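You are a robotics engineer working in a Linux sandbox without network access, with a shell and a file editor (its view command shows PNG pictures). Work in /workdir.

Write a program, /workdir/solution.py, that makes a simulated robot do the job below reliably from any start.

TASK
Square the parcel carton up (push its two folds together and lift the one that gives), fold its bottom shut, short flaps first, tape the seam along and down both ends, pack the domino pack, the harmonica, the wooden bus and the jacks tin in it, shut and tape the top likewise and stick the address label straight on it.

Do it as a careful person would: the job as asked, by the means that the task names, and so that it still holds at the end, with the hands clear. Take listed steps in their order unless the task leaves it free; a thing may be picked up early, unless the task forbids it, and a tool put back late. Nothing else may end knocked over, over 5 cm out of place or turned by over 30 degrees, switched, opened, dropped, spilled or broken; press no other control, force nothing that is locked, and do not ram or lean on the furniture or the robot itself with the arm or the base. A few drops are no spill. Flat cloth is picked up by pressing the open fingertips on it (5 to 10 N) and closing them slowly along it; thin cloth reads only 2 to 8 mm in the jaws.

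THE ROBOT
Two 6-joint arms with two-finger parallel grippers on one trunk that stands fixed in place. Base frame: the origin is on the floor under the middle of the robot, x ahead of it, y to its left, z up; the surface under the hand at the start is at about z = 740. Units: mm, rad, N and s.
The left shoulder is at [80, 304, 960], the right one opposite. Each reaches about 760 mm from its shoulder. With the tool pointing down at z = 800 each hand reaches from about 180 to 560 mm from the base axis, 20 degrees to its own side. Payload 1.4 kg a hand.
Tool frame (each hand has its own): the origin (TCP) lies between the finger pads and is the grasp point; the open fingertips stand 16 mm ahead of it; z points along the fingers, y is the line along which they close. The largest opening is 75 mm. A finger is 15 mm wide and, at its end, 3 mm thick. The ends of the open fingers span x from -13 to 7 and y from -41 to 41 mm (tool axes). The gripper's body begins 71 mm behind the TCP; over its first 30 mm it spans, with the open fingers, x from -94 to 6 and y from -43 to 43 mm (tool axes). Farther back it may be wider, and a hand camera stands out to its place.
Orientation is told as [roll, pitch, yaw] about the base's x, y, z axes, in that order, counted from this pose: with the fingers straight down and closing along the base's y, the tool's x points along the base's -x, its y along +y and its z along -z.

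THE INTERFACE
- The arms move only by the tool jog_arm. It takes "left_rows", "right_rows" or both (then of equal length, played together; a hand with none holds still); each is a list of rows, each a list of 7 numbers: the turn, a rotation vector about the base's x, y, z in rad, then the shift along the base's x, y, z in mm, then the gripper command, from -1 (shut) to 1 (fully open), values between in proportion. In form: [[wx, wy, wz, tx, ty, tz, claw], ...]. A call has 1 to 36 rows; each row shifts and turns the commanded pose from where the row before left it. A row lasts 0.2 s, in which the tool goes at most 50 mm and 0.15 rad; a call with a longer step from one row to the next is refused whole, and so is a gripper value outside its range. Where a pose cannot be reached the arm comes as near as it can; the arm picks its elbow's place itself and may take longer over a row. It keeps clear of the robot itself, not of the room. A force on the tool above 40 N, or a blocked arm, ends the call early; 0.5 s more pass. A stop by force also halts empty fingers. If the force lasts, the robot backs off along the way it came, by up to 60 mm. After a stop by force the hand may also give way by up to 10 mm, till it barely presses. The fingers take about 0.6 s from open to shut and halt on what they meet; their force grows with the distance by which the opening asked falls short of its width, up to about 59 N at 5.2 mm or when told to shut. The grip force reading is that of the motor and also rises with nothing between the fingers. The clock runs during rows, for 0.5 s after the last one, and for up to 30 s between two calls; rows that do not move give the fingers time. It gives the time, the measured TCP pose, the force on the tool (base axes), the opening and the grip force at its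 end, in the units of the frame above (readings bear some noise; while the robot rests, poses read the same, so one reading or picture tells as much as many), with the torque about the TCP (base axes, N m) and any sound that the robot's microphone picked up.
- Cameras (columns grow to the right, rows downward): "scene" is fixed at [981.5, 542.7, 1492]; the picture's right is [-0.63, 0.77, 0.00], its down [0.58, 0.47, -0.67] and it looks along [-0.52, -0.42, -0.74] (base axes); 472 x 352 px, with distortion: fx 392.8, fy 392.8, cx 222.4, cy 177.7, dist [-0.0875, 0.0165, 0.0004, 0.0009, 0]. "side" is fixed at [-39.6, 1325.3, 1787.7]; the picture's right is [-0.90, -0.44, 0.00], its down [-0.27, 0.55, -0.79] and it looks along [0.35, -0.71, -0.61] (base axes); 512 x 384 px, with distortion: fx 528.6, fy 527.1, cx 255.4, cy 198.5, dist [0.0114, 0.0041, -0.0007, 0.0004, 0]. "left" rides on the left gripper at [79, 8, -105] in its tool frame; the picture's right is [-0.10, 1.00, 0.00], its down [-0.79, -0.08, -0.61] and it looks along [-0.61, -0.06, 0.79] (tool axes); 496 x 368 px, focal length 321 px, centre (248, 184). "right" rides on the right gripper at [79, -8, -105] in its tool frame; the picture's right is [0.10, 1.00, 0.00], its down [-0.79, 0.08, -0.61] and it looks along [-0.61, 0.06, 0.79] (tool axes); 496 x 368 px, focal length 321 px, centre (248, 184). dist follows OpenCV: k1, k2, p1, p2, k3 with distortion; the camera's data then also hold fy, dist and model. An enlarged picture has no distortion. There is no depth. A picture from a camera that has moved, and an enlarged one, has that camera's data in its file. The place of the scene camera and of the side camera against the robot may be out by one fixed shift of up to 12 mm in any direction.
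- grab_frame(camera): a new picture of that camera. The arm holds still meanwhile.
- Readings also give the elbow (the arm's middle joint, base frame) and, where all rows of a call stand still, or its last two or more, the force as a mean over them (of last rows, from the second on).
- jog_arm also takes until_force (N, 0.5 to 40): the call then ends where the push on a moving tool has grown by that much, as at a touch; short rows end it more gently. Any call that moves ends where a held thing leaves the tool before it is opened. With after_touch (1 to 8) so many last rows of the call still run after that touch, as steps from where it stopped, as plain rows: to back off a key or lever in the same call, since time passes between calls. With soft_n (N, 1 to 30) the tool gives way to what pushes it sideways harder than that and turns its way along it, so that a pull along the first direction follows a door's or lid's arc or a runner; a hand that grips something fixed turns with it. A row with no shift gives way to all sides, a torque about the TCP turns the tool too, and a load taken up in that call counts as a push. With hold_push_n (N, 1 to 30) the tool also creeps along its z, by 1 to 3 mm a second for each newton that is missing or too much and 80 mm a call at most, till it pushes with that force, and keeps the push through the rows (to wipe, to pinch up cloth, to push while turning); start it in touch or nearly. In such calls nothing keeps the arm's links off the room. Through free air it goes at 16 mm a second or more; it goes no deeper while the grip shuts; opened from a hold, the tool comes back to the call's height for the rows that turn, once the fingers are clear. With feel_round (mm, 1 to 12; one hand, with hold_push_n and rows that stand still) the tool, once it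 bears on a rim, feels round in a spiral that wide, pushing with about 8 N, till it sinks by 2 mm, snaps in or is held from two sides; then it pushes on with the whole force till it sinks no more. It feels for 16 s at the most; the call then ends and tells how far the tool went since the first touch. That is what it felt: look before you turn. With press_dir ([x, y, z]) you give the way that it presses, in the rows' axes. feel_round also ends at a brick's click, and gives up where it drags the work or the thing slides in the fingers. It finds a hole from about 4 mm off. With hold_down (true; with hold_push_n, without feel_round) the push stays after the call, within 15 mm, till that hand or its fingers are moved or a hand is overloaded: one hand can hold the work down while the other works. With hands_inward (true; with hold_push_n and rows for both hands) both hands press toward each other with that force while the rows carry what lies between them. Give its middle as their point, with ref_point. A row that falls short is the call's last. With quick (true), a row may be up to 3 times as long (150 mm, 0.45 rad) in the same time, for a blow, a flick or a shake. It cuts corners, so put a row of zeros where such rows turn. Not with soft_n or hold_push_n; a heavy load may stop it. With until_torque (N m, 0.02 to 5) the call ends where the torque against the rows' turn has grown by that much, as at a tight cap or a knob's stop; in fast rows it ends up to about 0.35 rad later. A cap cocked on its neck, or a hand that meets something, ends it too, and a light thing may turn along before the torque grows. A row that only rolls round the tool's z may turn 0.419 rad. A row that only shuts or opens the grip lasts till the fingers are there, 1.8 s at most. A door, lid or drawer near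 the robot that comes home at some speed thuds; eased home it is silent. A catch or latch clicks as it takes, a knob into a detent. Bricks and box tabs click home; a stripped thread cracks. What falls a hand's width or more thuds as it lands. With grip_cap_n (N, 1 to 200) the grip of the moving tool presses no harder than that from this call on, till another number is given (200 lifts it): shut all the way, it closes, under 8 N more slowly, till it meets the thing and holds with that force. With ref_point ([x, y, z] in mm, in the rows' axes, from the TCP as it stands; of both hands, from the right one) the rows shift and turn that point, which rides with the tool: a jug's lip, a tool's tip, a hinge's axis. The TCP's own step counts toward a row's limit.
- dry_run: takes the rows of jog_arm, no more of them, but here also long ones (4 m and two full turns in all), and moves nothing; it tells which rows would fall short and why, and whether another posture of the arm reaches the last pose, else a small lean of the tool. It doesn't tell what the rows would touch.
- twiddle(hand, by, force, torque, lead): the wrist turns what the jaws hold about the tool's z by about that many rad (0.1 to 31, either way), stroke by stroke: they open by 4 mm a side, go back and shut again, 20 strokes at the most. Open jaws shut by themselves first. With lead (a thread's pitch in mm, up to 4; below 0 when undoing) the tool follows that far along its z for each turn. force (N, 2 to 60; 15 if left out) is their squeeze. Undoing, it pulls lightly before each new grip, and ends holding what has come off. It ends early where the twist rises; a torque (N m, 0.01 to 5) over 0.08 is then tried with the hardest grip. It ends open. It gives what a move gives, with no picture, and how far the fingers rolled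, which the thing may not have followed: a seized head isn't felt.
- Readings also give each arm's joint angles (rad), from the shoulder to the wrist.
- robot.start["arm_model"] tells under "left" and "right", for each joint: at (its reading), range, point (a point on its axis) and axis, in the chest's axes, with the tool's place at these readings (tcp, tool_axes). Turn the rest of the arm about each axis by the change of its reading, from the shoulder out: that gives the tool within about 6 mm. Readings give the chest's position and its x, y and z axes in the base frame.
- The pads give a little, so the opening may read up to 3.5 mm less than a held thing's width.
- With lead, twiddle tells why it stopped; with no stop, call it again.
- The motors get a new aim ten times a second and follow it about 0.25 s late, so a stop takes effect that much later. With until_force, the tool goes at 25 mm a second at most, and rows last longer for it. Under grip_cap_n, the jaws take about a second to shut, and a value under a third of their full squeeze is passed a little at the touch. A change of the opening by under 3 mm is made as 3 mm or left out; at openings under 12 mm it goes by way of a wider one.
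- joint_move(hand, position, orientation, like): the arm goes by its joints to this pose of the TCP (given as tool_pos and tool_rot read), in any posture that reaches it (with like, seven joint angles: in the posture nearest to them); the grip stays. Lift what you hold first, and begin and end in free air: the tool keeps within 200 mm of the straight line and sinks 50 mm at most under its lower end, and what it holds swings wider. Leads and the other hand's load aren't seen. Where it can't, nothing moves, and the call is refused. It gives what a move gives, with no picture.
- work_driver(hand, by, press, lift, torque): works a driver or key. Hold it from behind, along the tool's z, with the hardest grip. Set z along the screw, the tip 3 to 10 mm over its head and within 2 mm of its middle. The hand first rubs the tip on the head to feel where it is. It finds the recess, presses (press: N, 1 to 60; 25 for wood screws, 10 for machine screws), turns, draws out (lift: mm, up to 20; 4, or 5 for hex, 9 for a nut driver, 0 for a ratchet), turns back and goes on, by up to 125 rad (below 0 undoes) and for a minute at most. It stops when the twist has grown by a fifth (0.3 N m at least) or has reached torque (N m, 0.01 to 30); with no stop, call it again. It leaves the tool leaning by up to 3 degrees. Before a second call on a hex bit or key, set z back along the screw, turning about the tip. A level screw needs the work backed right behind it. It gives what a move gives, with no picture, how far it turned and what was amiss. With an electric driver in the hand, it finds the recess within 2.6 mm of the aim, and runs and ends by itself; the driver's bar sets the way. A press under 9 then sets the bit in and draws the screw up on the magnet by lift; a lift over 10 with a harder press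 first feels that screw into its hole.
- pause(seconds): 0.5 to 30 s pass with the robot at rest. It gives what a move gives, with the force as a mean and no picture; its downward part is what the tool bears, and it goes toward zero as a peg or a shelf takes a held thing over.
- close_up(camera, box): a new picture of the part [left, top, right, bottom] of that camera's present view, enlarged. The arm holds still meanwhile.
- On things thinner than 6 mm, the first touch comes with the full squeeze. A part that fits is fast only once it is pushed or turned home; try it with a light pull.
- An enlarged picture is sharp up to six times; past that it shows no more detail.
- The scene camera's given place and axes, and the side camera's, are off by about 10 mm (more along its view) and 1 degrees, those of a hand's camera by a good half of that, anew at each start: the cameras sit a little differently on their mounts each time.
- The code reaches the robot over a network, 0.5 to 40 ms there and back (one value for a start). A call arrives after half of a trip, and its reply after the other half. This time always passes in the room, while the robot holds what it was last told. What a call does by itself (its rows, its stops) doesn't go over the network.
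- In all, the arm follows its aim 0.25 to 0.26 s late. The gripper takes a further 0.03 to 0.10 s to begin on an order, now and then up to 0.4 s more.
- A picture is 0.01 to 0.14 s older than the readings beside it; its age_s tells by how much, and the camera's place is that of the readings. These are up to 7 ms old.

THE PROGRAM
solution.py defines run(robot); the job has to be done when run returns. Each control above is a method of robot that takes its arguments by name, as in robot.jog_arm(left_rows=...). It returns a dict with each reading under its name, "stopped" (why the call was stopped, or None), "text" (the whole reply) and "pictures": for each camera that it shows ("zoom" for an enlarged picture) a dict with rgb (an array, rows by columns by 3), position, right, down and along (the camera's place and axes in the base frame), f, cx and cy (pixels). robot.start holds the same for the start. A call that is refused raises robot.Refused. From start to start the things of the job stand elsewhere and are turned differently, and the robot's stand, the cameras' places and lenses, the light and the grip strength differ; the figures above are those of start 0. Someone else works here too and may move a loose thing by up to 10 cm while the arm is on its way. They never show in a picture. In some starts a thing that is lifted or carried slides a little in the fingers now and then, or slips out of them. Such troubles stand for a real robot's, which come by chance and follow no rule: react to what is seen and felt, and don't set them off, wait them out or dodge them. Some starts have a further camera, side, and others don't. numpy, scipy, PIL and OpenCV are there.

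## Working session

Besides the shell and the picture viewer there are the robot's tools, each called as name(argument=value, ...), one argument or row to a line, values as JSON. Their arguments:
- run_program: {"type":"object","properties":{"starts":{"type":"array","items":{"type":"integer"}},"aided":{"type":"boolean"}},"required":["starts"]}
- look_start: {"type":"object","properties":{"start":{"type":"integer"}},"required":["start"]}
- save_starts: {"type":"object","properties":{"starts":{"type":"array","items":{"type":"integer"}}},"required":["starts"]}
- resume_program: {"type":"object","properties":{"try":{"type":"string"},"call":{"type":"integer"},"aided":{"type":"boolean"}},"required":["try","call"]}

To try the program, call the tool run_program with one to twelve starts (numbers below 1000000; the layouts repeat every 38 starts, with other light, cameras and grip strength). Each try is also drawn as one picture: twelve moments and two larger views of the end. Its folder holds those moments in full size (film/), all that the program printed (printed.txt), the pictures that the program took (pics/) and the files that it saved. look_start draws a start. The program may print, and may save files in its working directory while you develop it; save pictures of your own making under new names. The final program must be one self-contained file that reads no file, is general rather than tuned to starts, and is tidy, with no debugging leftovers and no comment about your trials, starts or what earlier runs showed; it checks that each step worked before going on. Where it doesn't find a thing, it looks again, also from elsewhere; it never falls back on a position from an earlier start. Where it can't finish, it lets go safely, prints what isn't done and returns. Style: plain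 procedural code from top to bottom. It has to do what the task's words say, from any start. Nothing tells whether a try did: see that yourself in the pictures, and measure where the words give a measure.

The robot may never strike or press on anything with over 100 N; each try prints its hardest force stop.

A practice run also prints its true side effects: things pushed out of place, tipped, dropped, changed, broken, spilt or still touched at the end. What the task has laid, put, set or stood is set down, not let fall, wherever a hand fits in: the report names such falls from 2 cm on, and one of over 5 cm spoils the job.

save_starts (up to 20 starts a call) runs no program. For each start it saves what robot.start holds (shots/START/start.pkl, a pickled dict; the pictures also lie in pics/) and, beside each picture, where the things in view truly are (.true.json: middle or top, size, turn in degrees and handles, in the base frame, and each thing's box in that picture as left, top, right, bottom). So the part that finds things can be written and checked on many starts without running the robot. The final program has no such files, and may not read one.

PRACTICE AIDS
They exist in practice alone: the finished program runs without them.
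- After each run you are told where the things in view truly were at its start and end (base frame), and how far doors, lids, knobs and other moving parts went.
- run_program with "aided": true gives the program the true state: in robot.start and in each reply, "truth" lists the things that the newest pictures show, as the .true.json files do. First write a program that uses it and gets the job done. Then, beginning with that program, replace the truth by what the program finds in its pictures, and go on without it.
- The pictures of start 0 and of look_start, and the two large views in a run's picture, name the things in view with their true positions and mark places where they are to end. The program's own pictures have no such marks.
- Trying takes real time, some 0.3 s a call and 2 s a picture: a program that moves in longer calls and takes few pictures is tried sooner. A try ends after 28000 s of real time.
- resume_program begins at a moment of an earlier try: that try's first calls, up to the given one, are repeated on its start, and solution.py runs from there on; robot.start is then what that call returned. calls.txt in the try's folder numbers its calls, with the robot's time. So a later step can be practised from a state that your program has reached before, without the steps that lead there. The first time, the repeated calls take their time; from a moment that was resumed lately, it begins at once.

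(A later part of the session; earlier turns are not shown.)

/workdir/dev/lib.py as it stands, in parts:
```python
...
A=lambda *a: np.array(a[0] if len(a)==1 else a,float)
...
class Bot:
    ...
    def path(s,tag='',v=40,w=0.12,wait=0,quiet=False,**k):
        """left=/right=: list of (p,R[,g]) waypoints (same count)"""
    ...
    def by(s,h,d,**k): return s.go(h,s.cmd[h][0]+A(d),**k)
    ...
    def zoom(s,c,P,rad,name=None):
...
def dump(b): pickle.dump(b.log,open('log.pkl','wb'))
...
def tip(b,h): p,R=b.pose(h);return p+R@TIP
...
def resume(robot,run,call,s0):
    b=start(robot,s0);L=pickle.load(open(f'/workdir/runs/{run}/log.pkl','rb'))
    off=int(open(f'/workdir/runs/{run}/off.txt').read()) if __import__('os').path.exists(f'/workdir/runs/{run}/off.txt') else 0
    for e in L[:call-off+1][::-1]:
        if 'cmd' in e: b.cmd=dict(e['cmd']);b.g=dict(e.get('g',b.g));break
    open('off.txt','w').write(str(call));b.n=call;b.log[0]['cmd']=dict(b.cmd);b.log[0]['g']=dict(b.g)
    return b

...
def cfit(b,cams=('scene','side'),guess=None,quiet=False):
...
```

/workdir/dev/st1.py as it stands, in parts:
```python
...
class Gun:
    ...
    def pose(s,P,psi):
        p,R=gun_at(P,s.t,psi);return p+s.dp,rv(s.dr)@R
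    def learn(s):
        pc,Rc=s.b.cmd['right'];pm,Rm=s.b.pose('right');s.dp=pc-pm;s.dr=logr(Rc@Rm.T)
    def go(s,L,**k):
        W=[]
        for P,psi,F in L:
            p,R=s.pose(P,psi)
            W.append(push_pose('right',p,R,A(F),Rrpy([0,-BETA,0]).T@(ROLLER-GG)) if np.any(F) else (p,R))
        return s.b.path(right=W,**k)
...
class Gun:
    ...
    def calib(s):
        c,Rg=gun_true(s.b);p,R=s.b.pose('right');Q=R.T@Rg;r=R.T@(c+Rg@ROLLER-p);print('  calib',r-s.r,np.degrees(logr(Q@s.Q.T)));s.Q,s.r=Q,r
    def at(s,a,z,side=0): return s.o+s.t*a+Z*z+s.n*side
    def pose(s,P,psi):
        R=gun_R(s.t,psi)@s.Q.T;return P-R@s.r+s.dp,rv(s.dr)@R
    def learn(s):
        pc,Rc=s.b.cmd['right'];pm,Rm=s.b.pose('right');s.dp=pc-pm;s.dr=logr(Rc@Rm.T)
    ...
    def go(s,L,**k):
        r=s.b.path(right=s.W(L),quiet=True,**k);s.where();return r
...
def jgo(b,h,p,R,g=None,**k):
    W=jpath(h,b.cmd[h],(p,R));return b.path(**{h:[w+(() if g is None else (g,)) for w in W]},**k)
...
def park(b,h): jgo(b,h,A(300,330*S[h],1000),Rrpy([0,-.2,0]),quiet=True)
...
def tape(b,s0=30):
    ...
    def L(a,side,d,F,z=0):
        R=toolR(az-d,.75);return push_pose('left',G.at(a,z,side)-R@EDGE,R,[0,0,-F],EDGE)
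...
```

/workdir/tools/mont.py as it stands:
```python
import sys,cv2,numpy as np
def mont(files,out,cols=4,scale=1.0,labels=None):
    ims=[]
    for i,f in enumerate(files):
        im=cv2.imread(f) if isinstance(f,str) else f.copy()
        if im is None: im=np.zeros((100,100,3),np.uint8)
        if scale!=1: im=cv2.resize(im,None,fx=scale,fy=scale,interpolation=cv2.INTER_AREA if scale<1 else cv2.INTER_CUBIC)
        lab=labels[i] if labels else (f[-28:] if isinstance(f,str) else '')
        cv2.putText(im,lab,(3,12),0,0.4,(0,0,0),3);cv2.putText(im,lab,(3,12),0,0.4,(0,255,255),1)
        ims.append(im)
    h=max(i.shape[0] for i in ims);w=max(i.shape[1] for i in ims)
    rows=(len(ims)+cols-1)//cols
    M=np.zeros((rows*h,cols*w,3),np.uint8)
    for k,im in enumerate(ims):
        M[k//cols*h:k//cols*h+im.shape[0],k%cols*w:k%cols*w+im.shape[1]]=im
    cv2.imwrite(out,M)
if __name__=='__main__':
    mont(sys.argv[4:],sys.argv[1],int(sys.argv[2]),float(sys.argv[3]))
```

```bash
cd /workdir; cat dev/st1.py
```

```text
from lib import *
FT=A(0,-37.5,16)
def square(b,top=124):
    c=A(b.truth['parcel carton']['centre']);x=c[0];yA=c[1]+110;yB=c[1]-110;yC=yB-150;xe=x-45.5-76
    RL=rv(Y*-0.65)@rv(Z*-np.pi/2)@R0
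    RR=rv(X*0.7)@Rrpy([0,-0.45,0])
    af=lambda t,R:(A(t)-R@FT,R)
    ft=lambda:b.pose('right')[0]+b.pose('right')[1]@FT
    tl=A(xe-12,yA-120,749);t2=A(xe+35,yC-8,749)
    b.path(left=[at_tip(tl+130*Z,RL)+(-1,),at_tip(tl+20*Z,RL)],right=[af(t2+150*Z,RR)+(1,),af(t2+20*Z,RR)],quiet=True)
    pl=touch(b,'left',[0,0,-40],quiet=True);pr=touch(b,'right',[0,0,-40],quiet=True)
    b.path(left=[(pl+[0,0,6],RL),(pl+[20,0,6],RL)],v=8,quiet=True)
    b.by('left',[0,0,-5],v=3,quiet=True);pl=b.pose('left')[0]
    b.go('left',*push_pose('left',pl,RL,[3,0,-15]),quiet=True)
    b.go('right',pr+[0,22,1.5],RR,v=5,quiet=True)
    t0=ft();r0=147;W=[]
    for th in list(range(10,top,10))+[top]:
        a=np.radians(th);r=r0-min(th,40)*.3-5*np.clip((th-70)/20,0,1)
        F=A(0,np.cos(a),-np.sin(a))*1.5*(th<85)+A(0,np.sin(a),np.cos(a))*1
        R=rv(X*(.7+0.3*min(1,th/20)))@Rrpy([0,-0.45+0.6*np.clip((th-80)/20,0,1),0])
        W.append(push_pose('right',*af(t0+[0,r0-r*np.cos(a),r*np.sin(a)],R),F,FT))
    b.path(right=W,v=12,quiet=True);b.call('pause',seconds=8);print('max',ang(b))
    b.path(right=W[-2:5:-1],v=12,quiet=True)
    b.by('right',[0,-50,10],v=15,quiet=True)
    t=tip(b,'left')
    b.path(left=[at_tip(t+[-5,0,15],RL),at_tip(t+[-45,0,50],RL),at_tip(t+[-45,0,220],RL)],quiet=True)
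def flipR(h,p,lean=.8,roll=.8):
    s=1 if h=='left' else -1
    return rv(Y*p)@rv(X*-s*lean)@rv(Z*s*roll)@R0
S={'left':1,'right':-1}
EDGE=A(6,0,16)
def both(c,az,p,d,F=0,lean=.93,dv=0*Z):
    """both hands' poses, flat sides on walls d from c; az turns the pair about z"""
    W={};Q=rv(Z*az)
    for h,s in S.items():
        R=Q@flipR(h,p,lean,np.pi/2);u=Q@Y
        W[h]=push_pose(h,c+s*(u*d-dv)-R@EDGE,R,-s*u*F,EDGE)
    return W
def seq(b,L,g=None,**k): return b.path(**{h:[w[h]+(() if g is None else (g,)) for w in L] for h in S},**k)
def edge(b,h): p,R=b.pose(h);return p+R@EDGE
L0=np.c_[Y,Z,X]
def corners(th,closed=0):
    e=A(-np.cos(th),np.sin(th),0)
    return A([s*78.5*e+t*111.75*X+k*Z for s in(-1,1) for t in(-1,1) for k in((-121.5,121.5) if not closed else (-49,121.5))])
def flip_pose(xy,phi,al,th,gam,sg,depth=22,off=0,lead=0,lift=0):
    """tool pose on the back bottom flap; returns pose, carton centre and axes"""
    Rc=rv(Z*al)@rv(Y*phi)@L0
    g=76.75*A(-np.cos(th),np.sin(th),0)+A(off,0,-121.5+depth)
    z=749+lift-(corners(th)@Rc.T)[:,2].min()+(Rc@g)[2]
    p=A(xy[0],xy[1],z);Rl=rv(Z*al)@rv(Y*(phi+lead))@L0
    return (p,Rl@frame(A(np.sin(gam),0,np.cos(gam)),y=sg*Y)),p-Rc@g,Rc
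def fl_pose(xy,phi,al,th,tilt,gam=.7,free=56,lift=0,g0=None,pts=None):
    """crease at xy, carton tilted by phi, flap held at the slope tilt; TCP free mm from the crease"""
    Rc=rv(Z*al)@rv(Y*phi)@L0;Rl=rv(Z*al)@rv(Y*tilt)@L0
    g=76.75*A(-np.cos(th),np.sin(th),0)+A(0,0,-45.5)
    z=749+lift-(corners(th)@Rc.T)[:,2].min()+(Rc@g)[2]
    k=A(xy[0],xy[1],z)
    return k-Rl[:,2]*free-Rl[:,0]*10,Rl@frame(A(np.sin(gam),0,np.cos(gam)),y=-Y)
def panels(c,R,th,ang={},end='bottom'):
    """obstacle boxes of the carton; ang: fold angles (deg) of the flaps at `end`"""
    u,v,w=R.T;e=-u*np.cos(th)+v*np.sin(th);n=u*np.sin(th)+v*np.cos(th);O={};H={}
    for nm,p,o,d,L in(('front',c-76.75*e,-v,45.5,220),('back',c+76.75*e,v,45.5,220),('left',c+111.75*u,n,41,150),('right',c-111.75*u,-n,41,150)):
        t=np.cross(w,o);O['w'+nm[0]]=(p,np.c_[o,t,w],A(1.75,L/2,d))
        for s,tag in((-1,'bottom'),(1,'top')):
            a=np.radians(ang.get(nm,0) if tag==end else 0);f=s*w*np.cos(a)-o*np.sin(a);m=o*np.cos(a)+s*w*np.sin(a)
            O[tag[0]+nm[0]]=(p+s*w*d+f*38,np.c_[m,t,f],A(1.75,L/2-3,38))
            if tag==end: H[nm]=(p+s*w*d,o,s*w)
    return O,H
def arc(H,a,r=52,gap=4,along=0):
    k,o,up=H;a=np.radians(a)
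    return k+(up*np.cos(a)-o*np.sin(a))*r+(o*np.cos(a)+up*np.sin(a))*gap+np.cross(up,o)*along
def toolR(az,tilt,roll=0):
    """fingers tilted from the vertical toward azimuth az; roll about them"""
    return rv(Z*az)@Rrpy([0,-tilt,0])@rv(Z*roll)
def reach(h,t,az,tilt,roll=0,m=.12):
    while tilt<1.5 and ik(h,*at_tip(t,toolR(az,tilt,roll)))[1]<m: tilt+=.04
    return at_tip(t,toolR(az,tilt,roll))
def flip1(b,to=(420,0)):
    c,R,th=cfit(b);u,v,w=R.T;al=np.arctan2(w[1],w[0])
    k=cpoints(c,R,th)['back bottom flap']
    p1,R1=fl_pose(k,0,al,th,.6,free=52)
    p0=p1.copy();p0[2]=k[2]+6;p0=p0-w*6
    b.path(right=[(p0-w*45-u*40+Z*60,R1,.5),(p0-w*35-u*20,R1),(p0,R1)],quiet=True)
    b.path(right=[(p0+Z*5,R1,0),(p0+Z*15,R1,-.5),(p0+Z*35,R1,-1),(p0+Z*60,R1),(p0+Z*90-w*10,R1)],wait=1,quiet=True);cfit(b)
    b.path(right=roll_path(to,-.25,th,.7,0),v=25,w=.1,wait=1);cfit(b)
    b.grip('right',.2,quiet=True);p,R=b.cmd['right'];b.go('right',*ease('right',p-R[:,2]*55,R),quiet=True);cfit(b)
FE=A(-5,0,16)
def fold_pose(h,H,a,r=52,gap=0,along=0,p=.3):
    k,o,up=H;s=S[h];az=np.arctan2(s*o[1],s*o[0])-np.pi/2
    R=rv((o*np.cos(np.radians(a))+up*np.sin(np.radians(a)))*-s*p*max(0,1-a/60))@rv(Z*az)@flipR(h,0,np.interp(a,[0,45,90],[1.0,.85,.68]),-np.pi/2)
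    return arc(H,a,r,gap+1.75,along)-R@FE,R
def fold_short(b,top=115):
    c,R,th=cfit(b);O,H=panels(c,R,np.pi/2);H={h:max((H['left'],H['right']),key=lambda k:S[h]*k[1][1]) for h in S}
    P=lambda a,**k:{h:fold_pose(h,H[h],a,**k) for h in S}
    E=lambda W:{h:ease(h,*W[h]) for h in W}
    seq(b,[E(P(0,gap=45,r=90)),P(0,gap=25)],g=.3,quiet=True)
    for a in(15,40,65,90,top):
        seq(b,[P(a-12),P(a)],v=10,quiet=a not in(40,top));cfit(b)
    b.call('pause',seconds=6)
    seq(b,[P(a) for a in(100,80,60,40)],v=12,quiet=True)
    seq(b,[E(P(0,gap=20,r=95))],quiet=True);cfit(b)
def ease(h,p,R,m=.1,at=TIP):
    """the same fingertip place, with the fingers pitched outward as far as the reach needs"""
    t=p+R@at;d=unit((t-BASE[h])*[1,1,0]);n=np.cross(d,Z)
    for a in np.arange(0,1.2,.03):
        Ra=rv(n*a)@R
        if ik(h,t-Ra@at,Ra)[1]>=m: return t-Ra@at,Ra
    return p,R
def roll_path(c,al,th,gam,off):
    """hand poses that stand the carton up about its near edge, ending with its middle at c"""
    d=A(np.cos(al),np.sin(al));n=A(-d[1],d[0]);E=A(c)-77*d-n*(77*np.cos(th)+off)
    return [fl_pose(E+d*(155*np.sin(ph)-167*np.cos(ph)),ph,al,th,min(ph+.15,1.57),gam,free=60,lift=l) for ph,l in((.75,15),(.95,12),(1.15,2),(1.3,-1),(1.45,-3),(1.57,-5))]
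def ends(c,azu,th,z,p=-.45,inn=0):
    """both hands on the short flaps of a standing tube"""
    u=A(np.cos(azu),np.sin(azu),0);R=rv(Z*(azu+th-np.pi))@Rrpy([0,p,0])
    return {h:(A(c[0],c[1],z)+s*u*(111.75-inn),R) for h,s in S.items()}
def true_up(b,to=(420,0),back=92):
    c,R,th=cfit(b);az=np.arctan2(R[1,0],R[0,0]);E=lambda W:{h:ease(h,*W[h]) for h in W};r=np.radians
    seq(b,[E(ends(c,az,th,1025,-.55)),ends(c,az,th,972,-.55)],g=.2,quiet=True)
    seq(b,[ends(c,az,th,972,-.55)],g=-1,wait=5,quiet=True)
    seq(b,[ends(to,r(78-(t-90)*.3),r(t),974,-.55) for t in np.linspace(90,132,4)],v=15,w=.08,quiet=True);b.call('pause',seconds=8);cfit(b)
    seq(b,[ends(to,r(90-(t-90)*.55),r(t),973,-.55) for t in np.linspace(130,back,4)],v=15,w=.08,quiet=True);cfit(b)
    seq(b,[ends(to,r(90),r(back),973,-.55)],g=.2,wait=5,quiet=True)
    seq(b,[E(ends(to,r(90),r(back),1025,-.55))],quiet=True)
def on_back(c,az,z,gam=.7):
    """right hand on the long flap that is at the back when the long way has azimuth az=pi/2"""
    u=A(np.cos(az),np.sin(az),0);v=np.cross(u,Z)
    return A(c[0],c[1],z)+76.75*v,frame(u*np.sin(gam)-Z*np.cos(gam),y=-v)
def turn(b,to=(420,-65),az1=.12):
    c,R,th=cfit(b);az=np.arctan2(R[1,0],R[0,0]);z=c[2]+45.5+60
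    p,Rt=on_back(c,az,z)
    b.path(left=[([300,330,1000],R0),(None,None)],right=[ease('right',p-Rt[:,2]*60+Z*15,Rt)+(.1,),(p,Rt)],quiet=True);b.grip('right',-1,wait=4,quiet=True)
    b.path(right=[on_back(c[:2]*(1-f)+A(to)*f,az*(1-f)+az1*f,z+1) for f in np.linspace(0,1,6)],v=20,w=.1,quiet=True)
    b.grip('right',.1,quiet=True);p,Rt=b.cmd['right'];b.go('right',p-Rt[:,2]*60-Rt[:,1]*0,quiet=True)
def fold_long(b):
    c,R,th=cfit(b);O,H=panels(c,R,np.pi/2);H={h:max((H['front'],H['back']),key=lambda k:S[h]*k[1][1]) for h in S}
    P=lambda a,c=None,**k:{h:fold_pose(h,H[h],a if h=='left' or c is None else c,r=k.get('r',50),gap=k.get('gap',0)) for h in S}
    E=lambda W:{h:ease(h,*W[h]) for h in W}
    seq(b,[E(P(0,gap=45,r=90)),P(0,gap=25)],g=.3,quiet=True)
    seq(b,[P(a) for a in(0,15,30,45,55)],v=10);cfit(b)
    seq(b,[P(45,a) for a in(70,85,100)],v=10);b.call('pause',seconds=5);cfit(b)
    seq(b,[P(45,70),P(45),P(70,40),P(85,40),P(100,40)],v=10);b.call('pause',seconds=5);cfit(b)
    seq(b,[P(70,40),P(40),E(P(0,gap=20,r=95))],v=15,quiet=True);cfit(b)
def hold(b,c,t,top,a=72,F=14,w=1):
    """left fingers on both long flaps, a mm from the middle along t"""
    R=toolR(np.arctan2(-t[1],-t[0])-.6,.75);P=A(c[0],c[1],top)+t*a
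    b.path(left=[(P+Z*75-R@EDGE,R,w),(P-R@EDGE,R)],v=15,quiet=True)
    b.go('left',*push_pose('left',P-R@EDGE,R,[0,0,-F],EDGE),v=5,wait=2)
BETA=.5;GG=A(-48,-21,-4)
def take_gun(b):
    c,Rg=gunT(b);R=grasp_R(Rg,BETA,0);p=c+Rg@GG
    b.path(right=[(p+[0,0,170],R,.4),(p+[0,0,70],R),(p,R)],quiet=True);b.grip('right',-1,wait=5,quiet=True)
    b.by('right',[0,0,60],v=15)
def gun_at(P,t,psi):
    Rg=gun_R(t,psi);return A(P)+Rg@(GG-ROLLER),grasp_R(Rg,BETA,0)
def roller(b):
    p,R=b.pose('right');return p+R@Rrpy([0,-BETA,0]).T@(ROLLER-GG)
def jpath(h,a,c,n=8):
    qa,qc=ik(h,*a)[0],ik(h,*c)[0]
    return [fk(h,qa+(qc-qa)*i/n)[:2] for i in range(1,n+1)]
def tip_fold(h,H,a,r=50,gap=0,along=0):
    k,o,up=H;s=S[h];az=np.arctan2(s*o[1],s*o[0])-np.pi/2
    R=rv(Z*az)@rv(Y*-.3)@rv(X*-s*np.interp(a,[0,45,90],[.95,.8,.65]))@R0
    return at_tip(arc(H,a,r,gap+4,along),R)
def fold_long(b):
    c,R,th=cfit(b);O,H=panels(c,R,np.pi/2);H={h:max((H['front'],H['back']),key=lambda k:S[h]*k[1][1]) for h in S}
    P=lambda a,c=None,**k:{h:tip_fold(h,H[h],a if h=='left' or c is None else c,**k) for h in S}
    E=lambda W:{h:ease(h,*W[h]) for h in W}
    seq(b,[E(P(0,gap=45,r=90)),P(0,gap=25)],g=-1,quiet=True)
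    seq(b,[P(a) for a in(0,15,30,45,55)],v=10);cfit(b)
    seq(b,[P(45,a) for a in(70,85,102)],v=10);b.call('pause',seconds=5);cfit(b)
    seq(b,[P(45,70),P(45),P(70,40),P(85,40),P(102,40)],v=10);b.call('pause',seconds=5);cfit(b)
    seq(b,[P(70,40),P(40),E(P(0,gap=20,r=95))],v=15,quiet=True);cfit(b)
def deep_pose(h,H,a,r=52):
    k,o,up=H;s=S[h];az=np.arctan2(s*o[1],s*o[0])-np.pi/2
    R=rv(Z*az)@flipR(h,-.15,np.interp(a,[60,90,120,150],[.75,.6,.45,.25]),-np.pi/2)
    return arc(H,a,r,1.75)-R@A(np.interp(a,[60,100],[-5,6]),0,16),R
def dp(h,H,a,r=55):
    k,o,up=H;s=S[h];az=np.arctan2(s*o[1],s*o[0])-np.pi/2
    R=rv(Z*az)@rv(Y*-.35)@rv(X*-s*np.interp(a,[60,90,120,150],[.5,.4,.25,.08]))@R0
    return at_tip(arc(H,a,r,1.75+np.interp(a,[60,150],[2,3])),R)
def side_pose(h,H,a,r=58,gap=0,along=0,lean=None,p=0,roll=-np.pi/2):
    k,o,up=H;s=S[h];az=np.arctan2(s*o[1],s*o[0])-np.pi/2
    R=rv(Z*az)@rv(Z*s*p)@flipR(h,0,lean or np.interp(a,[0,45,90],[1.25,.95,.68]),roll)
    return arc(H,a,r,gap+1.75,along)-R@FE,R
def nrm(H,a):
    k,o,up=H;a=np.radians(a);return -(o*np.cos(a)+up*np.sin(a))
def polar(H,p):
    k,o,up=H;d=p-k;return np.degrees(np.arctan2(-d@o,d@up)),np.hypot(d@o,d@up)
def resync(b,hs=('left','right')):
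    for h in hs: b.sync(h)
def line_pose(h,H,a,r=56,gap=0,along=0,p=.24,lean=None):
    k,o,up=H;s=S[h];az=np.arctan2(s*o[1],s*o[0])-np.pi/2
    l=lean or np.interp(a,[0,20,45,90],[1.35,1.2,.85,.45])
    R=rv(Z*az)@rv(X*-s*l)@rv(Y*-p)@R0
    return at_tip(arc(H,a,r,gap+2.5,along),R)
def short_pose(h,H,a,r=52,gap=0,p=.3):
    k,o,up=H;s=S[h];az=np.arctan2(s*o[1],s*o[0])-np.pi/2
    R=rv(nrm(H,a)*s*p*max(0,1-a/60))@rv(Z*az)@flipR(h,0,np.interp(a,[0,45,90,120,150],[1.05,.9,.72,.6,.42]),-np.pi/2)
    e=A(np.interp(a,[55,85],[-5,6]),0,16)
    return arc(H,a,r,gap+1.75)-R@e,R,e
def sides(b,names):
    c,R,th=cfit(b);O,H=panels(c,R,np.pi/2);return c,R,{h:max([H[n] for n in names],key=lambda k:S[h]*k[1][1]) for h in S}
def fold_short(b,top=148,dbg=False):
    resync(b);c,R,H=sides(b,('left','right'))
    def P(a,F=0,**k):
        W={}
        for h in S:
            p,R,e=short_pose(h,H[h],a,**k);W[h]=push_pose(h,p,R,nrm(H[h],a)*F,e)
        return W
    E=lambda W:{h:ease(h,*W[h]) for h in W}
    seq(b,[E(P(0,gap=45,r=90)),P(0,gap=25)],g=.3,quiet=True)
    for L in((5,15,30),(45,60),(75,90,105),(120,135),(top,)):
        seq(b,[P(a,min(a/4,5)) for a in L],v=10,quiet=not dbg)
        if dbg: print([A(polar(H[h],b.pose(h)[0]+b.pose(h)[1]@short_pose(h,H[h],L[-1])[2])) for h in S]);cfit(b,('scene',))
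    b.call('pause',seconds=6);cfit(b)
    seq(b,[P(a) for a in(135,120,100,80,60)],v=12,quiet=True)
    seq(b,[E(P(10,gap=20,r=95))],quiet=True);cfit(b)
def fold_long(b,dbg=False):
    resync(b);c,R,H=sides(b,('front','back'))
    t=R[:,0]*np.sign(R[0,0])
    def P(a,F=0,d=0,**k):
        W={}
        for h in S:
            p,R=line_pose(h,H[h],a,lean=np.interp(a,[0,20,45,90],[1.35,1.2,.9,.6]),**k);W[h]=push_pose(h,p-S[h]*t*d,R,nrm(H[h],a)*F)
        return W
    seq(b,[{h:line_pose(h,H[h],0,gap=30,r=110,lean=.9) for h in S},P(0,gap=15)],g=-1,quiet=True)
    for L in(((5,4,0),(15,7,0),(30,9,0)),((45,9,0),),((60,9,15),),((75,9,35),),((90,9,45),)):
        seq(b,[P(*a,r=np.interp(a[0],[30,90],[56,48])) for a in L],v=10,quiet=not dbg)
        if dbg: print([A(polar(H[h],tip(b,h))) for h in S]);cfit(b,('scene',))
    b.call('pause',seconds=6);cfit(b)
    seq(b,[P(70,0,45,r=48),P(45,0,45,r=48),P(20,0,45,r=70,gap=20)],v=15,quiet=True);cfit(b)
def fold_long(b,dbg=False):
    resync(b)
    for h,g in(('right','left'),('left','right')):
        c,R,H=sides(b,('front','back'))
        brace=lambda gap,r=-9:line_pose(g,H[g],0,r=r,gap=gap,lean=1.25)
        def P(a,gap=0,r=None):
            return line_pose(h,H[h],a,r=r or np.interp(a,[10,50],[46,52]),gap=gap,lean=np.interp(a,[0,20,45,90],[1.35,1.25,.9,.55]))
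        if h=='right': seq(b,[{h:line_pose(h,H[h],0,gap=30,r=110,lean=.9) for h in S}],g=-1,quiet=True)
        seq(b,[{h:P(0,20),g:brace(25)},{h:P(0,3),g:brace(-3)}],g=-1,v=15,quiet=True)
        for L in((10,),(20,),(35,),(50,),(70,),(85,97)):
            b.path(**{h:[P(a,-3) for a in L]},v=10,quiet=not dbg)
            if dbg: print(A(polar(H[h],tip(b,h))));cfit(b,('scene',))
        b.call('pause',seconds=6);cfit(b)
        seq(b,[{h:P(70),g:brace(10)},{h:P(45),g:brace(25)},{h:P(10,20,60),g:brace(30,40)}],v=15,quiet=True)
    cfit(b)
def take_gun(b,s0=30):
    T=alltruth(s0)['red tape gun'];c,Rg=A(T['centre']),rv(Z*np.radians(T['yaw']));R=grasp_R(Rg,BETA,0);p=c+Rg@GG
    resync(b,['right'])
    b.path(right=[(p+[0,0,170],R,.4),(p+[0,0,70],R),(p,R)],quiet=True);b.grip('right',-1,wait=5,quiet=True)
    b.by('right',[0,0,60],v=15)
def gunT(b,cams=('scene','side','right')):
    for cam in cams:
        b.pic(cam);T={t['name']:t for t in b.last['truth']}
        if 'red tape gun' in T:
            T=T['red tape gun'];print('  GUN',T['centre'],T['yaw'],T['tilt'],T['handles']);return
def tapeT(b):
    for t in b.last.get('truth') or []:
        if 'tape' in t['name'] and 'gun' not in t['name']: print('  TAPE',t)
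def gun_pred(b):
    p,R=b.pose('right');Rg=R@Rrpy([0,-BETA,0]).T;return p-Rg@GG,Rg
class Gun:
    """roller servo: keeps an offset between wanted and commanded hand pose"""
    def __init__(s,b,t): s.b=b;s.t=t;s.dp=np.zeros(3);s.dr=np.zeros(3);s.n=np.cross(Z,t)
    def pose(s,P,psi):
        p,R=gun_at(P,s.t,psi);return p+s.dp,rv(s.dr)@R
    def learn(s):
        pc,Rc=s.b.cmd['right'];pm,Rm=s.b.pose('right');s.dp=pc-pm;s.dr=logr(Rc@Rm.T)
    def go(s,L,**k):
        W=[]
        for P,psi,F in L:
            p,R=s.pose(P,psi)
            W.append(push_pose('right',p,R,A(F),Rrpy([0,-BETA,0]).T@(ROLLER-GG)) if np.any(F) else (p,R))
        return s.b.path(right=W,**k)
def where(b,c,t,top):
    d=roller(b)-A(c[0],c[1],top);Rg=gun_pred(b)[1]
    print('  ROLLER along %.1f side %.1f up %.1f psi %.2f roll %.2f yaw %.2f'%(d@t,d@np.cross(Z,t),d[2],np.arctan2(-Rg[:,0]@t,-Rg[2,0]),Rg[2,2],Rg[:,2]@t),'F',A(b.s['right_force']))
HANDLE=A(-93.5,-17.3,0)
def gun_true(b,cams=('right','scene','side')):
    from scipy.optimize import least_squares
    for cam in cams:
        b.pic(cam);T={t['name']:t for t in b.last['truth']}
        if 'red tape gun' in T: break
    T=T['red tape gun'];c=A(T['centre']);R1=gun_pred(b)[1]
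    def f(w):
        R=rv(w)@R1;yaw=np.radians(T['yaw'])
        return np.r_[c+R@HANDLE-A(T['handles'][0]),(np.degrees(np.arccos(R[2,2]))-T['tilt'])*1.5,(R[1,0]*np.cos(yaw)-R[0,0]*np.sin(yaw))*100,w*3]
    w=least_squares(f,np.zeros(3)).x;return c,rv(w)@R1
class Gun:
    """roller servo: keeps an offset between wanted and commanded hand pose"""
    def __init__(s,b,c,t,top):
        s.b=b;s.t=t;s.dp=np.zeros(3);s.dr=np.zeros(3);s.n=np.cross(Z,t);s.o=A(c[0],c[1],top);s.Q=Rrpy([0,-BETA,0]).T;s.r=s.Q@(ROLLER-GG)
    def calib(s):
        c,Rg=gun_true(s.b);p,R=s.b.pose('right');Q=R.T@Rg;r=R.T@(c+Rg@ROLLER-p);print('  calib',r-s.r,np.degrees(logr(Q@s.Q.T)));s.Q,s.r=Q,r
    def at(s,a,z,side=0): return s.o+s.t*a+Z*z+s.n*side
    def pose(s,P,psi):
        R=gun_R(s.t,psi)@s.Q.T;return P-R@s.r+s.dp,rv(s.dr)@R
    def learn(s):
        pc,Rc=s.b.cmd['right'];pm,Rm=s.b.pose('right');s.dp=pc-pm;s.dr=logr(Rc@Rm.T)
    def W(s,L):
        W=[]
        for a,z,psi,fa,fz in L:
            p,R=s.pose(s.at(a,z),psi)
            W.append(push_pose('right',p,R,s.t*fa+Z*fz,s.r) if fa or fz else (p,R))
        return W
    def go(s,L,**k):
        r=s.b.path(right=s.W(L),quiet=True,**k);s.where();return r
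    def where(s,true=False):
        p,R=s.b.pose('right');d=p+R@s.r-s.o;Rg=R@s.Q;t=s.t
        if true: c,Rg=gun_true(s.b);d=c+Rg@ROLLER-s.o
        print('  [%d] %s along %.1f side %.1f up %.1f psi %.2f roll %.2f yaw %.2f'%(s.b.n,'TRUE  ' if true else 'ROLLER',d@t,d@s.n,d[2],np.arctan2(-Rg[:,0]@t,-Rg[2,0]),Rg[2,2],Rg[:,2]@t),'F',A(s.b.s['right_force']))
def sq_pose(h,P,t,gap=0,F=0,lean=.78,p=.24):
    """shut tip on a long wall; P on the carton's mid-plane, t toward the robot"""
    s=S[h];n=np.cross(t,Z)*1.0
    n=n*np.sign(n[1]);az=np.arctan2(n[1],n[0])-np.pi/2
    R=rv(Z*az)@rv(X*-s*lean)@rv(Y*-p)@R0
    return push_pose(h,*at_tip(P+s*n*(78.5+2+gap),R),-s*n*F)
def tumble(b,to=(410,-60),ga=30,gz=-60,F=5,dbg=True):
    resync(b);c,R,th=cfit(b);t=-R[:,0]*np.sign(R[0,0])
    P0=c+t*ga+Z*gz;W=lambda P,**k:{h:sq_pose(h,P,t,**k) for h in S}
    A0=W(P0+Z*110,gap=40)
    b.path(**{h:[w+(-1,) for w in jpath(h,b.pose(h),A0[h])] for h in S},quiet=True)
    seq(b,[W(P0,gap=25),W(P0,gap=3)],v=25,quiet=True)
    seq(b,[W(P0,F=F)],v=4,wait=2);print([tip(b,h)-c for h in S])
    d=A(113.5+ga,47.3-gz);L=np.hypot(*d);E=A(to[0],to[1],749)+t*113.5
    for dz in(40,80,100,L+15-(P0[2]-749)):
        seq(b,[W(P0+Z*dz,F=F)],v=12,quiet=True);cfit(b,('scene',))
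    arc_=lambda a,dl=0:E+(L+dl)*(Z*np.cos(a)-t*np.sin(a))
    seq(b,[W(arc_(.15,15),F=F)],v=12);cfit(b,('scene',));b.zoom('scene',E+Z*100,200,'a')
    for a in(.2,.45,.7,np.arctan2(*d)):
        seq(b,[W(arc_(a,-2),F=F)],v=12,quiet=True);cfit(b,('scene',))
    P=arc_(np.arctan2(*d),-2)
    seq(b,[W(P)],v=5,quiet=True);seq(b,[W(P,gap=25),W(P+Z*110,gap=40)],quiet=True);cfit(b)
ITEM={'domino pack':(46,28),'harmonica':(28,20),'wooden bus':(36,30),'jacks tin':(52,28)}
def jgo(b,h,p,R,g=None,**k):
    W=jpath(h,b.cmd[h],(p,R));return b.path(**{h:[w+(() if g is None else (g,)) for w in W]},**k)
def pack(b,h,name,v,lean,floor=756,s0=30):
    resync(b,[h]);T=alltruth(s0)[name];P=A(T['centre']);w,ht=ITEM[name]
    yaw=np.radians(T['yaw']) if name!='jacks tin' else 0
    R=max([rv(Z*(yaw+k*np.pi))@R0 for k in(0,1)],key=lambda R:ik(h,P,R)[1]-.1*abs(ik(h,P,R)[0][5]))
    up=ht-14 if ht>22 else 7;off=8*(name!='jacks tin')
    t=A(P[0],P[1],749+up)-R[:,0]*off;g=min(1,(w+24)/37.5-1)
    jgo(b,h,*ease(h,*at_tip(t+Z*170,R)),g,quiet=True)
    b.path(**{h:[at_tip(t+Z*40,R),at_tip(t,R)]},v=25,quiet=True);correct(b,{h:at_tip(t,R)},quiet=True)
    b.grip(h,-1,wait=7,grip_cap_n=15)
    b.path(**{h:[at_tip(t+Z*40,R),ease(h,*at_tip(A(t[0],t[1],960),R))]},quiet=True);resync(b,[h])
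    c,Rc,th=cfit(b,('scene',));az=np.arctan(Rc[1,0]/Rc[0,0]);Q=rv(Z*az)
    Rp=Q@rv(X*lean)@R0;s=np.sign(lean)
    edge=A(off,-s*w/2,16+up)
    E=A(c[0],c[1],floor+2)+Q@A(0,v,0);p=E-Rp@edge;tp=p+Rp@TIP
    hi=A(c[0],c[1],950)+Q@A(8,0,0);R1=Q@R0
    jgo(b,h,*ease(h,*at_tip(hi,R1)),quiet=True)
    mid=at_tip(A(c[0],c[1],880)+Q@A(8,0,0),R1)
    b.path(**{h:[mid]},v=25,quiet=True);correct(b,{h:mid},quiet=True);d=b.cmd[h][0]-mid[0]
    b.path(**{h:[(p-Rp[:,2]*45+d,Rp),(p+d,Rp)]},v=12,wait=1)
    b.grip(h,(w+7)/37.5-1,wait=3,quiet=True)
    b.path(**{h:[(p-Rp[:,2]*45+d,Rp),mid,ease(h,*at_tip(hi,R1))]},v=25,quiet=True)
    cfit(b,(h,'scene'));b.pic(h,name[:3]);print('   ',name,[(t['centre'],t['yaw'],t['tilt']) for t in b.last['truth'] if t['name']==name])
def park(b,h): jgo(b,h,A(300,330*S[h],1000),Rrpy([0,-.2,0]),quiet=True)
def sides(b,names):
    c,R,th=cfit(b);O,H=panels(c,R,np.pi/2,end='top' if R[2,2]>0 else 'bottom');return c,R,{h:max([H[n] for n in names],key=lambda k:S[h]*k[1][1]) for h in S}
def turn(b,to=(420,-65),az1=.12):
    resync(b);c,R,th=cfit(b);az=(np.arctan2(R[1,0],R[0,0])+.8)%np.pi-.8;z=c[2]+45.5+60
    p,Rt=on_back(c,az,z);park(b,'left')
    jgo(b,'right',*ease('right',p-Rt[:,2]*60+Z*15,Rt),.1,quiet=True);b.go('right',p,Rt,quiet=True);b.grip('right',-1,wait=4,grip_cap_n=200)
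    b.path(right=[on_back(c[:2]*(1-f)+A(to)*f,az*(1-f)+az1*f,z+1) for f in np.linspace(0,1,6)],v=20,w=.1)
    b.grip('right',.1,quiet=True);p,Rt=b.cmd['right'];b.go('right',p-Rt[:,2]*60-Rt[:,1]*0,quiet=True);cfit(b)
def heard(r): return [l[7:] for l in r['text'].split('\n') if 'heard' in l]
def tape(b,s0=30):
    resync(b);c,R,th=cfit(b);t=-R[:,0]*np.sign(R[0,0]);top=c[2]+47.3;az=np.arctan2(-t[1],-t[0])
    G=Gun(b,c,t,top)
    def L(a,side,d,F,z=0):
        R=toolR(az-d,.75);return push_pose('left',G.at(a,z,side)-R@EDGE,R,[0,0,-F],EDGE)
    jgo(b,'left',*L(72,0,.6,0,90),1,quiet=True);b.path(left=[L(72,0,.6,0)],v=15,quiet=True);b.path(left=[L(72,0,.6,16)],v=5,wait=2);cfit(b)
    T=alltruth(s0)['red tape gun'];cg,Rg=A(T['centre']),rv(Z*np.radians(T['yaw']));R=grasp_R(Rg,BETA,0);p=cg+Rg@GG
    jgo(b,'right',p+Z*150,R,.4,quiet=True);b.path(right=[(p+Z*60,R),(p,R)],quiet=True);b.grip('right',-1,wait=5,quiet=True);b.by('right',[0,0,80],v=20,quiet=True);home=(p,R)
    jgo(b,'right',*G.pose(G.at(-150,40),.35),quiet=True)
    for z in(20,-42,-42):
        G.calib();G.learn();G.go([(-140,z,.25,0,0)])
    G.where(1);G.learn()
    print(heard(G.go([(-125,-42,.25,6,0)],v=4,wait=3)))
    print(heard(G.go([(-125,-20,.3,6,0),(-125,0,.38,6,0),(-121,8,.5,4,-4),(-112,11.5,.6,0,-7),(-75,11.5,.65,0,-7)],v=5)));cfit(b)
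    b.path(left=[L(72,0,.6,0,5),L(72,0,.6,0,22)],v=10,quiet=True)
    b.path(left=[L(60,-50,.9,0,25)+(-1,),L(30,-56,1.2,0,25),L(-20,-56,1.4,0,25),L(-20,-56,1.4,0,0)],v=20,quiet=True)
    b.path(left=[L(-20,-56,1.4,16)],v=5,wait=1,quiet=True)
    for W in([(-30,11.5,.65,0,-7),(50,11.5,.7,0,-7),(100,11.5,.9,0,-5)],[(112,11.5,.9,1,-3),(124,5,.92,1,0),(125,-12,.92,-2,-1),(125,-30,.92,-4,-1),(125,-44,.92,-4,-1)],[(125,-44,.62,-4,-1)],[(125,-44,.7,0,0),(150,-35,.8,0,0),(140,50,.8,0,0)]):
        print(heard(G.go(W,v=7,w=.06,wait=1)))
    p,R=b.pose('left');b.path(left=[(p+Z*10,R),(p+Z*50,R)],quiet=True);cfit(b)
    resync(b);park(b,'left');p,R=home
    b.path(right=jpath('right',(b.cmd['right'][0]+Z*40,b.cmd['right'][1]),(p+Z*150,R))+[(p+Z*25,R)],v=40,quiet=True)
    b.by('right',[0,0,-30],v=5,until_force=6,quiet=True)
    b.grip('right',.4,quiet=True);b.by('right',[0,0,150],quiet=True);gunT(b)
```

```bash
cd /workdir; cat solution.py; cat tools/z.py; cat tools/film.py; cat dev/mock.py; ls runs | tail -5; cat runs/077_start30/printed.txt | head -60 | cut -c1-220
```

```text
import sys;sys.path.insert(0,'/workdir/dev')
from st1 import *
def run(robot):
    b=resume(robot,'076_start30',323,30)
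    turn(b,(400,-90),.17)
    print('CALL',b.n)
    c,R,H=sides(b,('front','back'))
    for h in('right','left'): jgo(b,h,*line_pose(h,H[h],0,gap=30,r=130,lean=.9),-1,quiet=True)
    fold_long(b);print('CALL',b.n)
    park(b,'right')
    tape(b);print('CALL',b.n)
    b.zoom('scene',A(400,-90,820),150,'z')
    dump(b)
import sys,glob,cv2;sys.path.insert(0,'/workdir/tools')
from mont import mont
R=sorted(glob.glob('/workdir/runs/*'),key=lambda s:int(s.split('/')[-1].split('_')[0]))[-1]
fs=sorted(glob.glob(R+'/'+sys.argv[1]+'.png'));g=float(sys.argv[4]) if len(sys.argv)>4 else 1
mont([(255*(cv2.imread(f)/255.)**g).astype('u1') for f in fs],'/workdir/v/a.png',int(sys.argv[2]),float(sys.argv[3]),[f.split('/')[-1] for f in fs])
import sys,glob,cv2;sys.path.insert(0,'/workdir/tools')
from mont import mont
R=sorted(glob.glob('/workdir/runs/*'),key=lambda s:int(s.split('/')[-1].split('_')[0]))[-1]
if len(sys.argv)>4: R=glob.glob('/workdir/runs/'+sys.argv[4]+'_*')[0]
fs=sorted(glob.glob(R+'/film/*.png'))
if len(sys.argv)>1 and sys.argv[1]!='all': fs=[fs[int(i)] for i in sys.argv[1].split(',')]
cols=int(sys.argv[2]) if len(sys.argv)>2 else 3
ims=[cv2.imread(f) for f in fs];sc=float(sys.argv[3]) if len(sys.argv)>3 else 1000/cols/ims[0].shape[1]
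mont(ims,'/workdir/v/a.png',cols,sc,[f.split('/')[-1] for f in fs])
"""offline reach check: runs solution.py on an ideal robot that begins at the resumed state; carton pose stays"""
import sys,re,os,importlib.util;sys.path.insert(0,'/workdir/dev')
import lib,st1,pickle,numpy as np
from lib import *
src=open('/workdir/solution.py').read();run,call=re.search(r"resume\(robot,'(\w+)',(\d+)",src).groups();call=int(call)
L=pickle.load(open(f'/workdir/runs/{run}/log.pkl','rb'));off=int(open(f'/workdir/runs/{run}/off.txt').read()) if os.path.exists(f'/workdir/runs/{run}/off.txt') else 0
L=L[:call-off+1];S0=dict([e for e in L if 'left_tool_pos' in e][-1]);T={}
for e in L[-4:]: T.update({t['name']:t for t in e.get('truth') or []})
T['red tape gun']=dict(alltruth(int(run.split('start')[1]))['red tape gun'],name='red tape gun',tilt=0,handles=0)
S0.update(truth=list(T.values()),text='',stopped=None)
class M:
    start=S0
    def __getattr__(s,n):
        def f(**k):
            r=dict(S0);P={}
            for h in BASE:
                p,R=A(S0[h+'_tool_pos']),Rrpy(S0[h+'_tool_rot']);P[h]=[(p,R)]
                for row in k.get(h+'_rows',[]): p=p+row[3:6];R=rv(row[:3])@R;P[h].append((p,R))
                if n=='joint_move' and k['hand']==h: p,R=A(k['position']),Rrpy(k['orientation'])
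                S0[h+'_tool_pos']=p;S0[h+'_tool_rot']=rpy_of(R)
                m=min(ik(h,*w)[1] for w in P[h])
                if m<.04 and len(P[h])>1: print('  MARGIN',h,round(m,2),P[h][-1][0],file=sys.stderr)
            if n=='jog_arm':
                N=max(len(P[h]) for h in P);g=min(arms_gap(*P['left'][min(i,len(P['left'])-1)],*P['right'][min(i,len(P['right'])-1)]) for i in range(N))
                if g<45: print('  GAP',g,P['left'][-1][0],P['right'][-1][0],file=sys.stderr)
            r=dict(S0);im=dict(rgb=np.zeros((9,9,3),'u1'));r['pictures']={c:im for c in('scene','side','left','right','zoom')};return r
        return f
st1.gun_true=lambda b,*a:st1.gun_pred(b)
os.chdir('/tmp');G={};exec(src,G);sys.stdout=open('/tmp/mock.txt','w');G['run'](M());print('mock ok',file=sys.stderr)
073_start30
074_start30
075_start30
076_start30
077_start30
  CARTON [427.5  30.5 796.4] u [  -4. -100.    0.] w [  0.   0. 100.] th 88.7 e1 Kb=90 Kt=1 ft=1 lt=88 rt=92
[329] t=420.6      r [504.7  25.8 904. ] err [ 0.5 -1.5  2.1] [ 0.5 -0.6  0.5] F [3.4 1.3 2.5] w 2.6 53.8
[330] t=424.3      r [ 409.6 -168.5  900.4] err [-3.4 -2.9 -2.5] [-1.7  0.6  1.3] F [1.9 0.1 2.2] w 2.6 54.4
  CARTON [393.  -91.4 796.4] u [-98. -18.  -0.] w [ -0.   0. 100.] th 88.7 e1 Kb=90 Kt=0 ft=1 lb=90 lt=88 rt=92
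CALL 334
  CARTON [393.  -91.4 796.4] u [-98. -18.  -0.] w [ -0.   0. 100.] th 88.7 e1 Kb=90 Kt=0 ft=1 lb=90 lt=88 rt=92
  CARTON [393.  -91.3 796.4] u [-98. -18.   0.] w [  0.   0. 100.] th 88.7 e1 Kb=90 Kt=0 ft=1 lt=88 rt=92
  CARTON [397.2 -91.1 796.3] u [-98. -22.  -0.] w [ -0.   0. 100.] th 88.7 e1 Kb=90 Kt=90 ft=1 lb=90 lt=90 rt=92
  CARTON [397.3 -91.1 796.4] u [-98. -22.   0.] w [ -0.   0. 100.] th 88.7 e1 Kb=90 Kt=52 ft=1 lt=88 rt=92
  CARTON [398.5 -92.9 796.3] u [-98. -21.  -0.] w [ -0.   0. 100.] th 88.7 e1 Kb=90 Kt=52 ft=90 lb=90 lt=91 rt=92
  CARTON [398.5 -93.  796.3] u [-98. -21.  -0.] w [ -0.   0. 100.] th 88.7 e1 Kb=90 Kt=52 ft=52 lb=90 lt=88 rt=92
CALL 367
  CARTON [398.5 -93.  796.3] u [-98. -21.  -0.] w [ -0.   0. 100.] th 88.7 e1 Kb=90 Kt=52 ft=52 lb=90 lt=88 rt=92
[373] t=481.7      l [ 318.3 -102.2  854.8] err [ 26.  -33.8  32.9] [-8.1 -8.1  0.8] F [-3.7 -3.8 23.4] w 75.1 0.1
  CARTON [ 406.  -131.9  796.3] u [-98. -19.  -0.] w [ -0.   0. 100.] th 88.7 e1 Kb=90 Kt=52 ft=57 lb=90 lt=88 rt=92
  calib [ 7.5 -4.1 10.9] [-1.   2.2 -0.9]
   UNREACH right [ 528.5  -65.5 1068.6] [0.14, 1.14, 0.24, 1.65, 0.47, 1.4] -0.27
  [382] ROLLER along -134.7 side -2.4 up 16.4 psi 0.23 roll -0.00 yaw 0.01 F [ 0.3  0.1 -4.1]
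  calib [ 9.3 14.8 -5.3] [-0.7  0.1 -2.7]
  [384] ROLLER along -146.3 side 1.1 up -34.8 psi 0.28 roll 0.00 yaw -0.02 F [-4.6 -0.6 -3.9]
  calib [ -9.  -19.6   8.1] [ 0.6 -0.   2.7]
  [386] ROLLER along -138.2 side 0.7 up -44.4 psi 0.24 roll -0.00 yaw 0.00 F [-2.7  0.6 -3.5]
  [387] TRUE   along -139.1 side 0.3 up -43.5 psi 0.23 roll 0.00 yaw -0.01 F [-2.7  0.6 -3.5]
  [388] ROLLER along -113.9 side -1.9 up -46.6 psi 0.21 roll -0.00 yaw 0.00 F [ 8.4  1.3 -4.7]
[]
  [389] ROLLER along -105.4 side 25.4 up 1.1 psi 0.72 roll 0.09 yaw 0.06 F [ 9.8  1.8 -1.3]
[]
  CARTON [ 407.  -130.4  796.5] u [-98. -18.   0.] w [ -0.   0. 100.] th 88.7 e1 Kb=90 Kt=52 ft=59 lt=88 rt=92
  [395] ROLLER along 82.7 side 13.5 up 11.2 psi 0.95 roll 0.05 yaw 0.03 F [ 5.5  1.1 -0.4]
[]
  [396] ROLLER along 81.9 side -2.4 up 1.5 psi 1.15 roll 0.02 yaw -0.04 F [1.7 0.8 1.5]
[]
  [397] ROLLER along 67.8 side -2.3 up -5.5 psi 0.88 roll 0.01 yaw -0.04 F [2.  1.3 0.3]
[]
  [398] ROLLER along 139.0 side -6.3 up 54.2 psi 0.80 roll -0.02 yaw -0.00 F [-1.3 -0.6 -5.5]
[]
  CARTON [358.4   3.5 796.3] u [-44.  90.  -0.] w [  0.   0. 100.] th 88.7 e1 Kb=90 Kt=-15 ft=53 lb=90 lt=88 rt=92
  GUN [445.0, -275.0, 778.0] 3.0 0 [[352.0, -297.0, 778.0]]
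CALL 407
```

```bash
cd /workdir; python tools/film.py 1,3,4,5,6,7 3; cat tools/mont.py; cat runs/077_start30/calls.txt | sed -n 360,378p | cut -c1-160
```

```text
import sys,cv2,numpy as np
def mont(files,out,cols=4,scale=1.0,labels=None):
    ims=[]
    for i,f in enumerate(files):
        im=cv2.imread(f) if isinstance(f,str) else f.copy()
        if im is None: im=np.zeros((100,100,3),np.uint8)
        if scale!=1: im=cv2.resize(im,None,fx=scale,fy=scale,interpolation=cv2.INTER_AREA if scale<1 else cv2.INTER_CUBIC)
        lab=labels[i] if labels else (f[-28:] if isinstance(f,str) else '')
        cv2.putText(im,lab,(3,12),0,0.4,(0,0,0),3);cv2.putText(im,lab,(3,12),0,0.4,(0,255,255),1)
        ims.append(im)
    h=max(i.shape[0] for i in ims);w=max(i.shape[1] for i in ims)
    rows=(len(ims)+cols-1)//cols
    M=np.zeros((rows*h,cols*w,3),np.uint8)
    for k,im in enumerate(ims):
        M[k//cols*h:k//cols*h+im.shape[0],k%cols*w:k%cols*w+im.shape[1]]=im
    cv2.imwrite(out,M)
if __name__=='__main__':
    mont(sys.argv[4:],sys.argv[1],int(sys.argv[2]),float(sys.argv[3]))
360 458.9 s jog_arm
361 460.3 s jog_arm
362 466.8 s pause
363 466.8 s grab_frame
364 466.8 s grab_frame
365 469.0 s jog_arm
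366 469.0 s grab_frame
367 469.0 s grab_frame
368 472.7 s jog_arm
369 472.7 s grab_frame
370 472.8 s grab_frame
371 476.5 s jog_arm
372 478.2 s jog_arm
373 481.7 s jog_arm
374 481.7 s grab_frame
375 481.7 s grab_frame
376 483.8 s jog_arm
377 485.4 s jog_arm
378 487.3 s jog_arm
```

View /workdir/v/a.png

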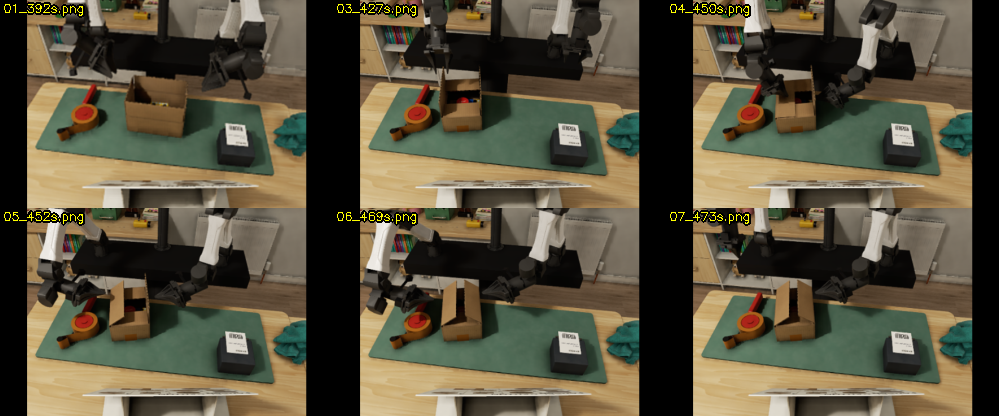

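View /workdir/start0/pics/000_scene.png

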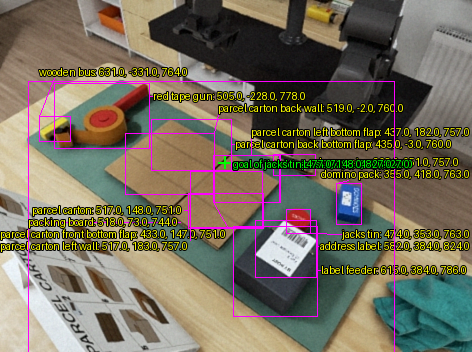

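```bash
cd /workdir; python - <<'E'
s=open('dev/st1.py').read()
s=s.replace("""    jgo(b,'left',*L(72,0,.6,0,90),1,quiet=True);b.path(left=[L(72,0,.6,0)],v=15,quiet=True)""","""    b.by('left',[0,0,G.o[2]+100-tip(b,'left')[2]],quiet=True)
    jgo(b,'left',*L(72,0,.6,0,90),1,quiet=True);cfit(b,('scene',));b.path(left=[L(72,0,.6,0)],v=15,quiet=True)""")
s=s.replace("""    jgo(b,'right',*G.pose(G.at(-150,40),.35),quiet=True)
    for z in(20,-42,-42):
        G.calib();G.learn();G.go([(-140,z,.25,0,0)])""","""    jgo(b,'right',*G.pose(G.at(-150,70),.6),quiet=True)
    for z,ps in((25,.45),(-42,.25),(-42,.25)):
        G.calib();G.learn();G.go([(-140,z,ps,0,0)])""")
open('dev/st1.py','w').write(s)
E
cat > solution.py <<'E'
import sys;sys.path.insert(0,'/workdir/dev')
from st1 import *
def run(robot):
    b=resume(robot,'077_start30',367,30)
    park(b,'right')
    tape(b);print('CALL',b.n)
    b.zoom('scene',A(400,-90,820),150,'z')
    b.zoom('side',A(400,-90,820),150,'z2') if 'side' in b.fixed else 0
    dump(b)
E
```

```text
(no output)
```

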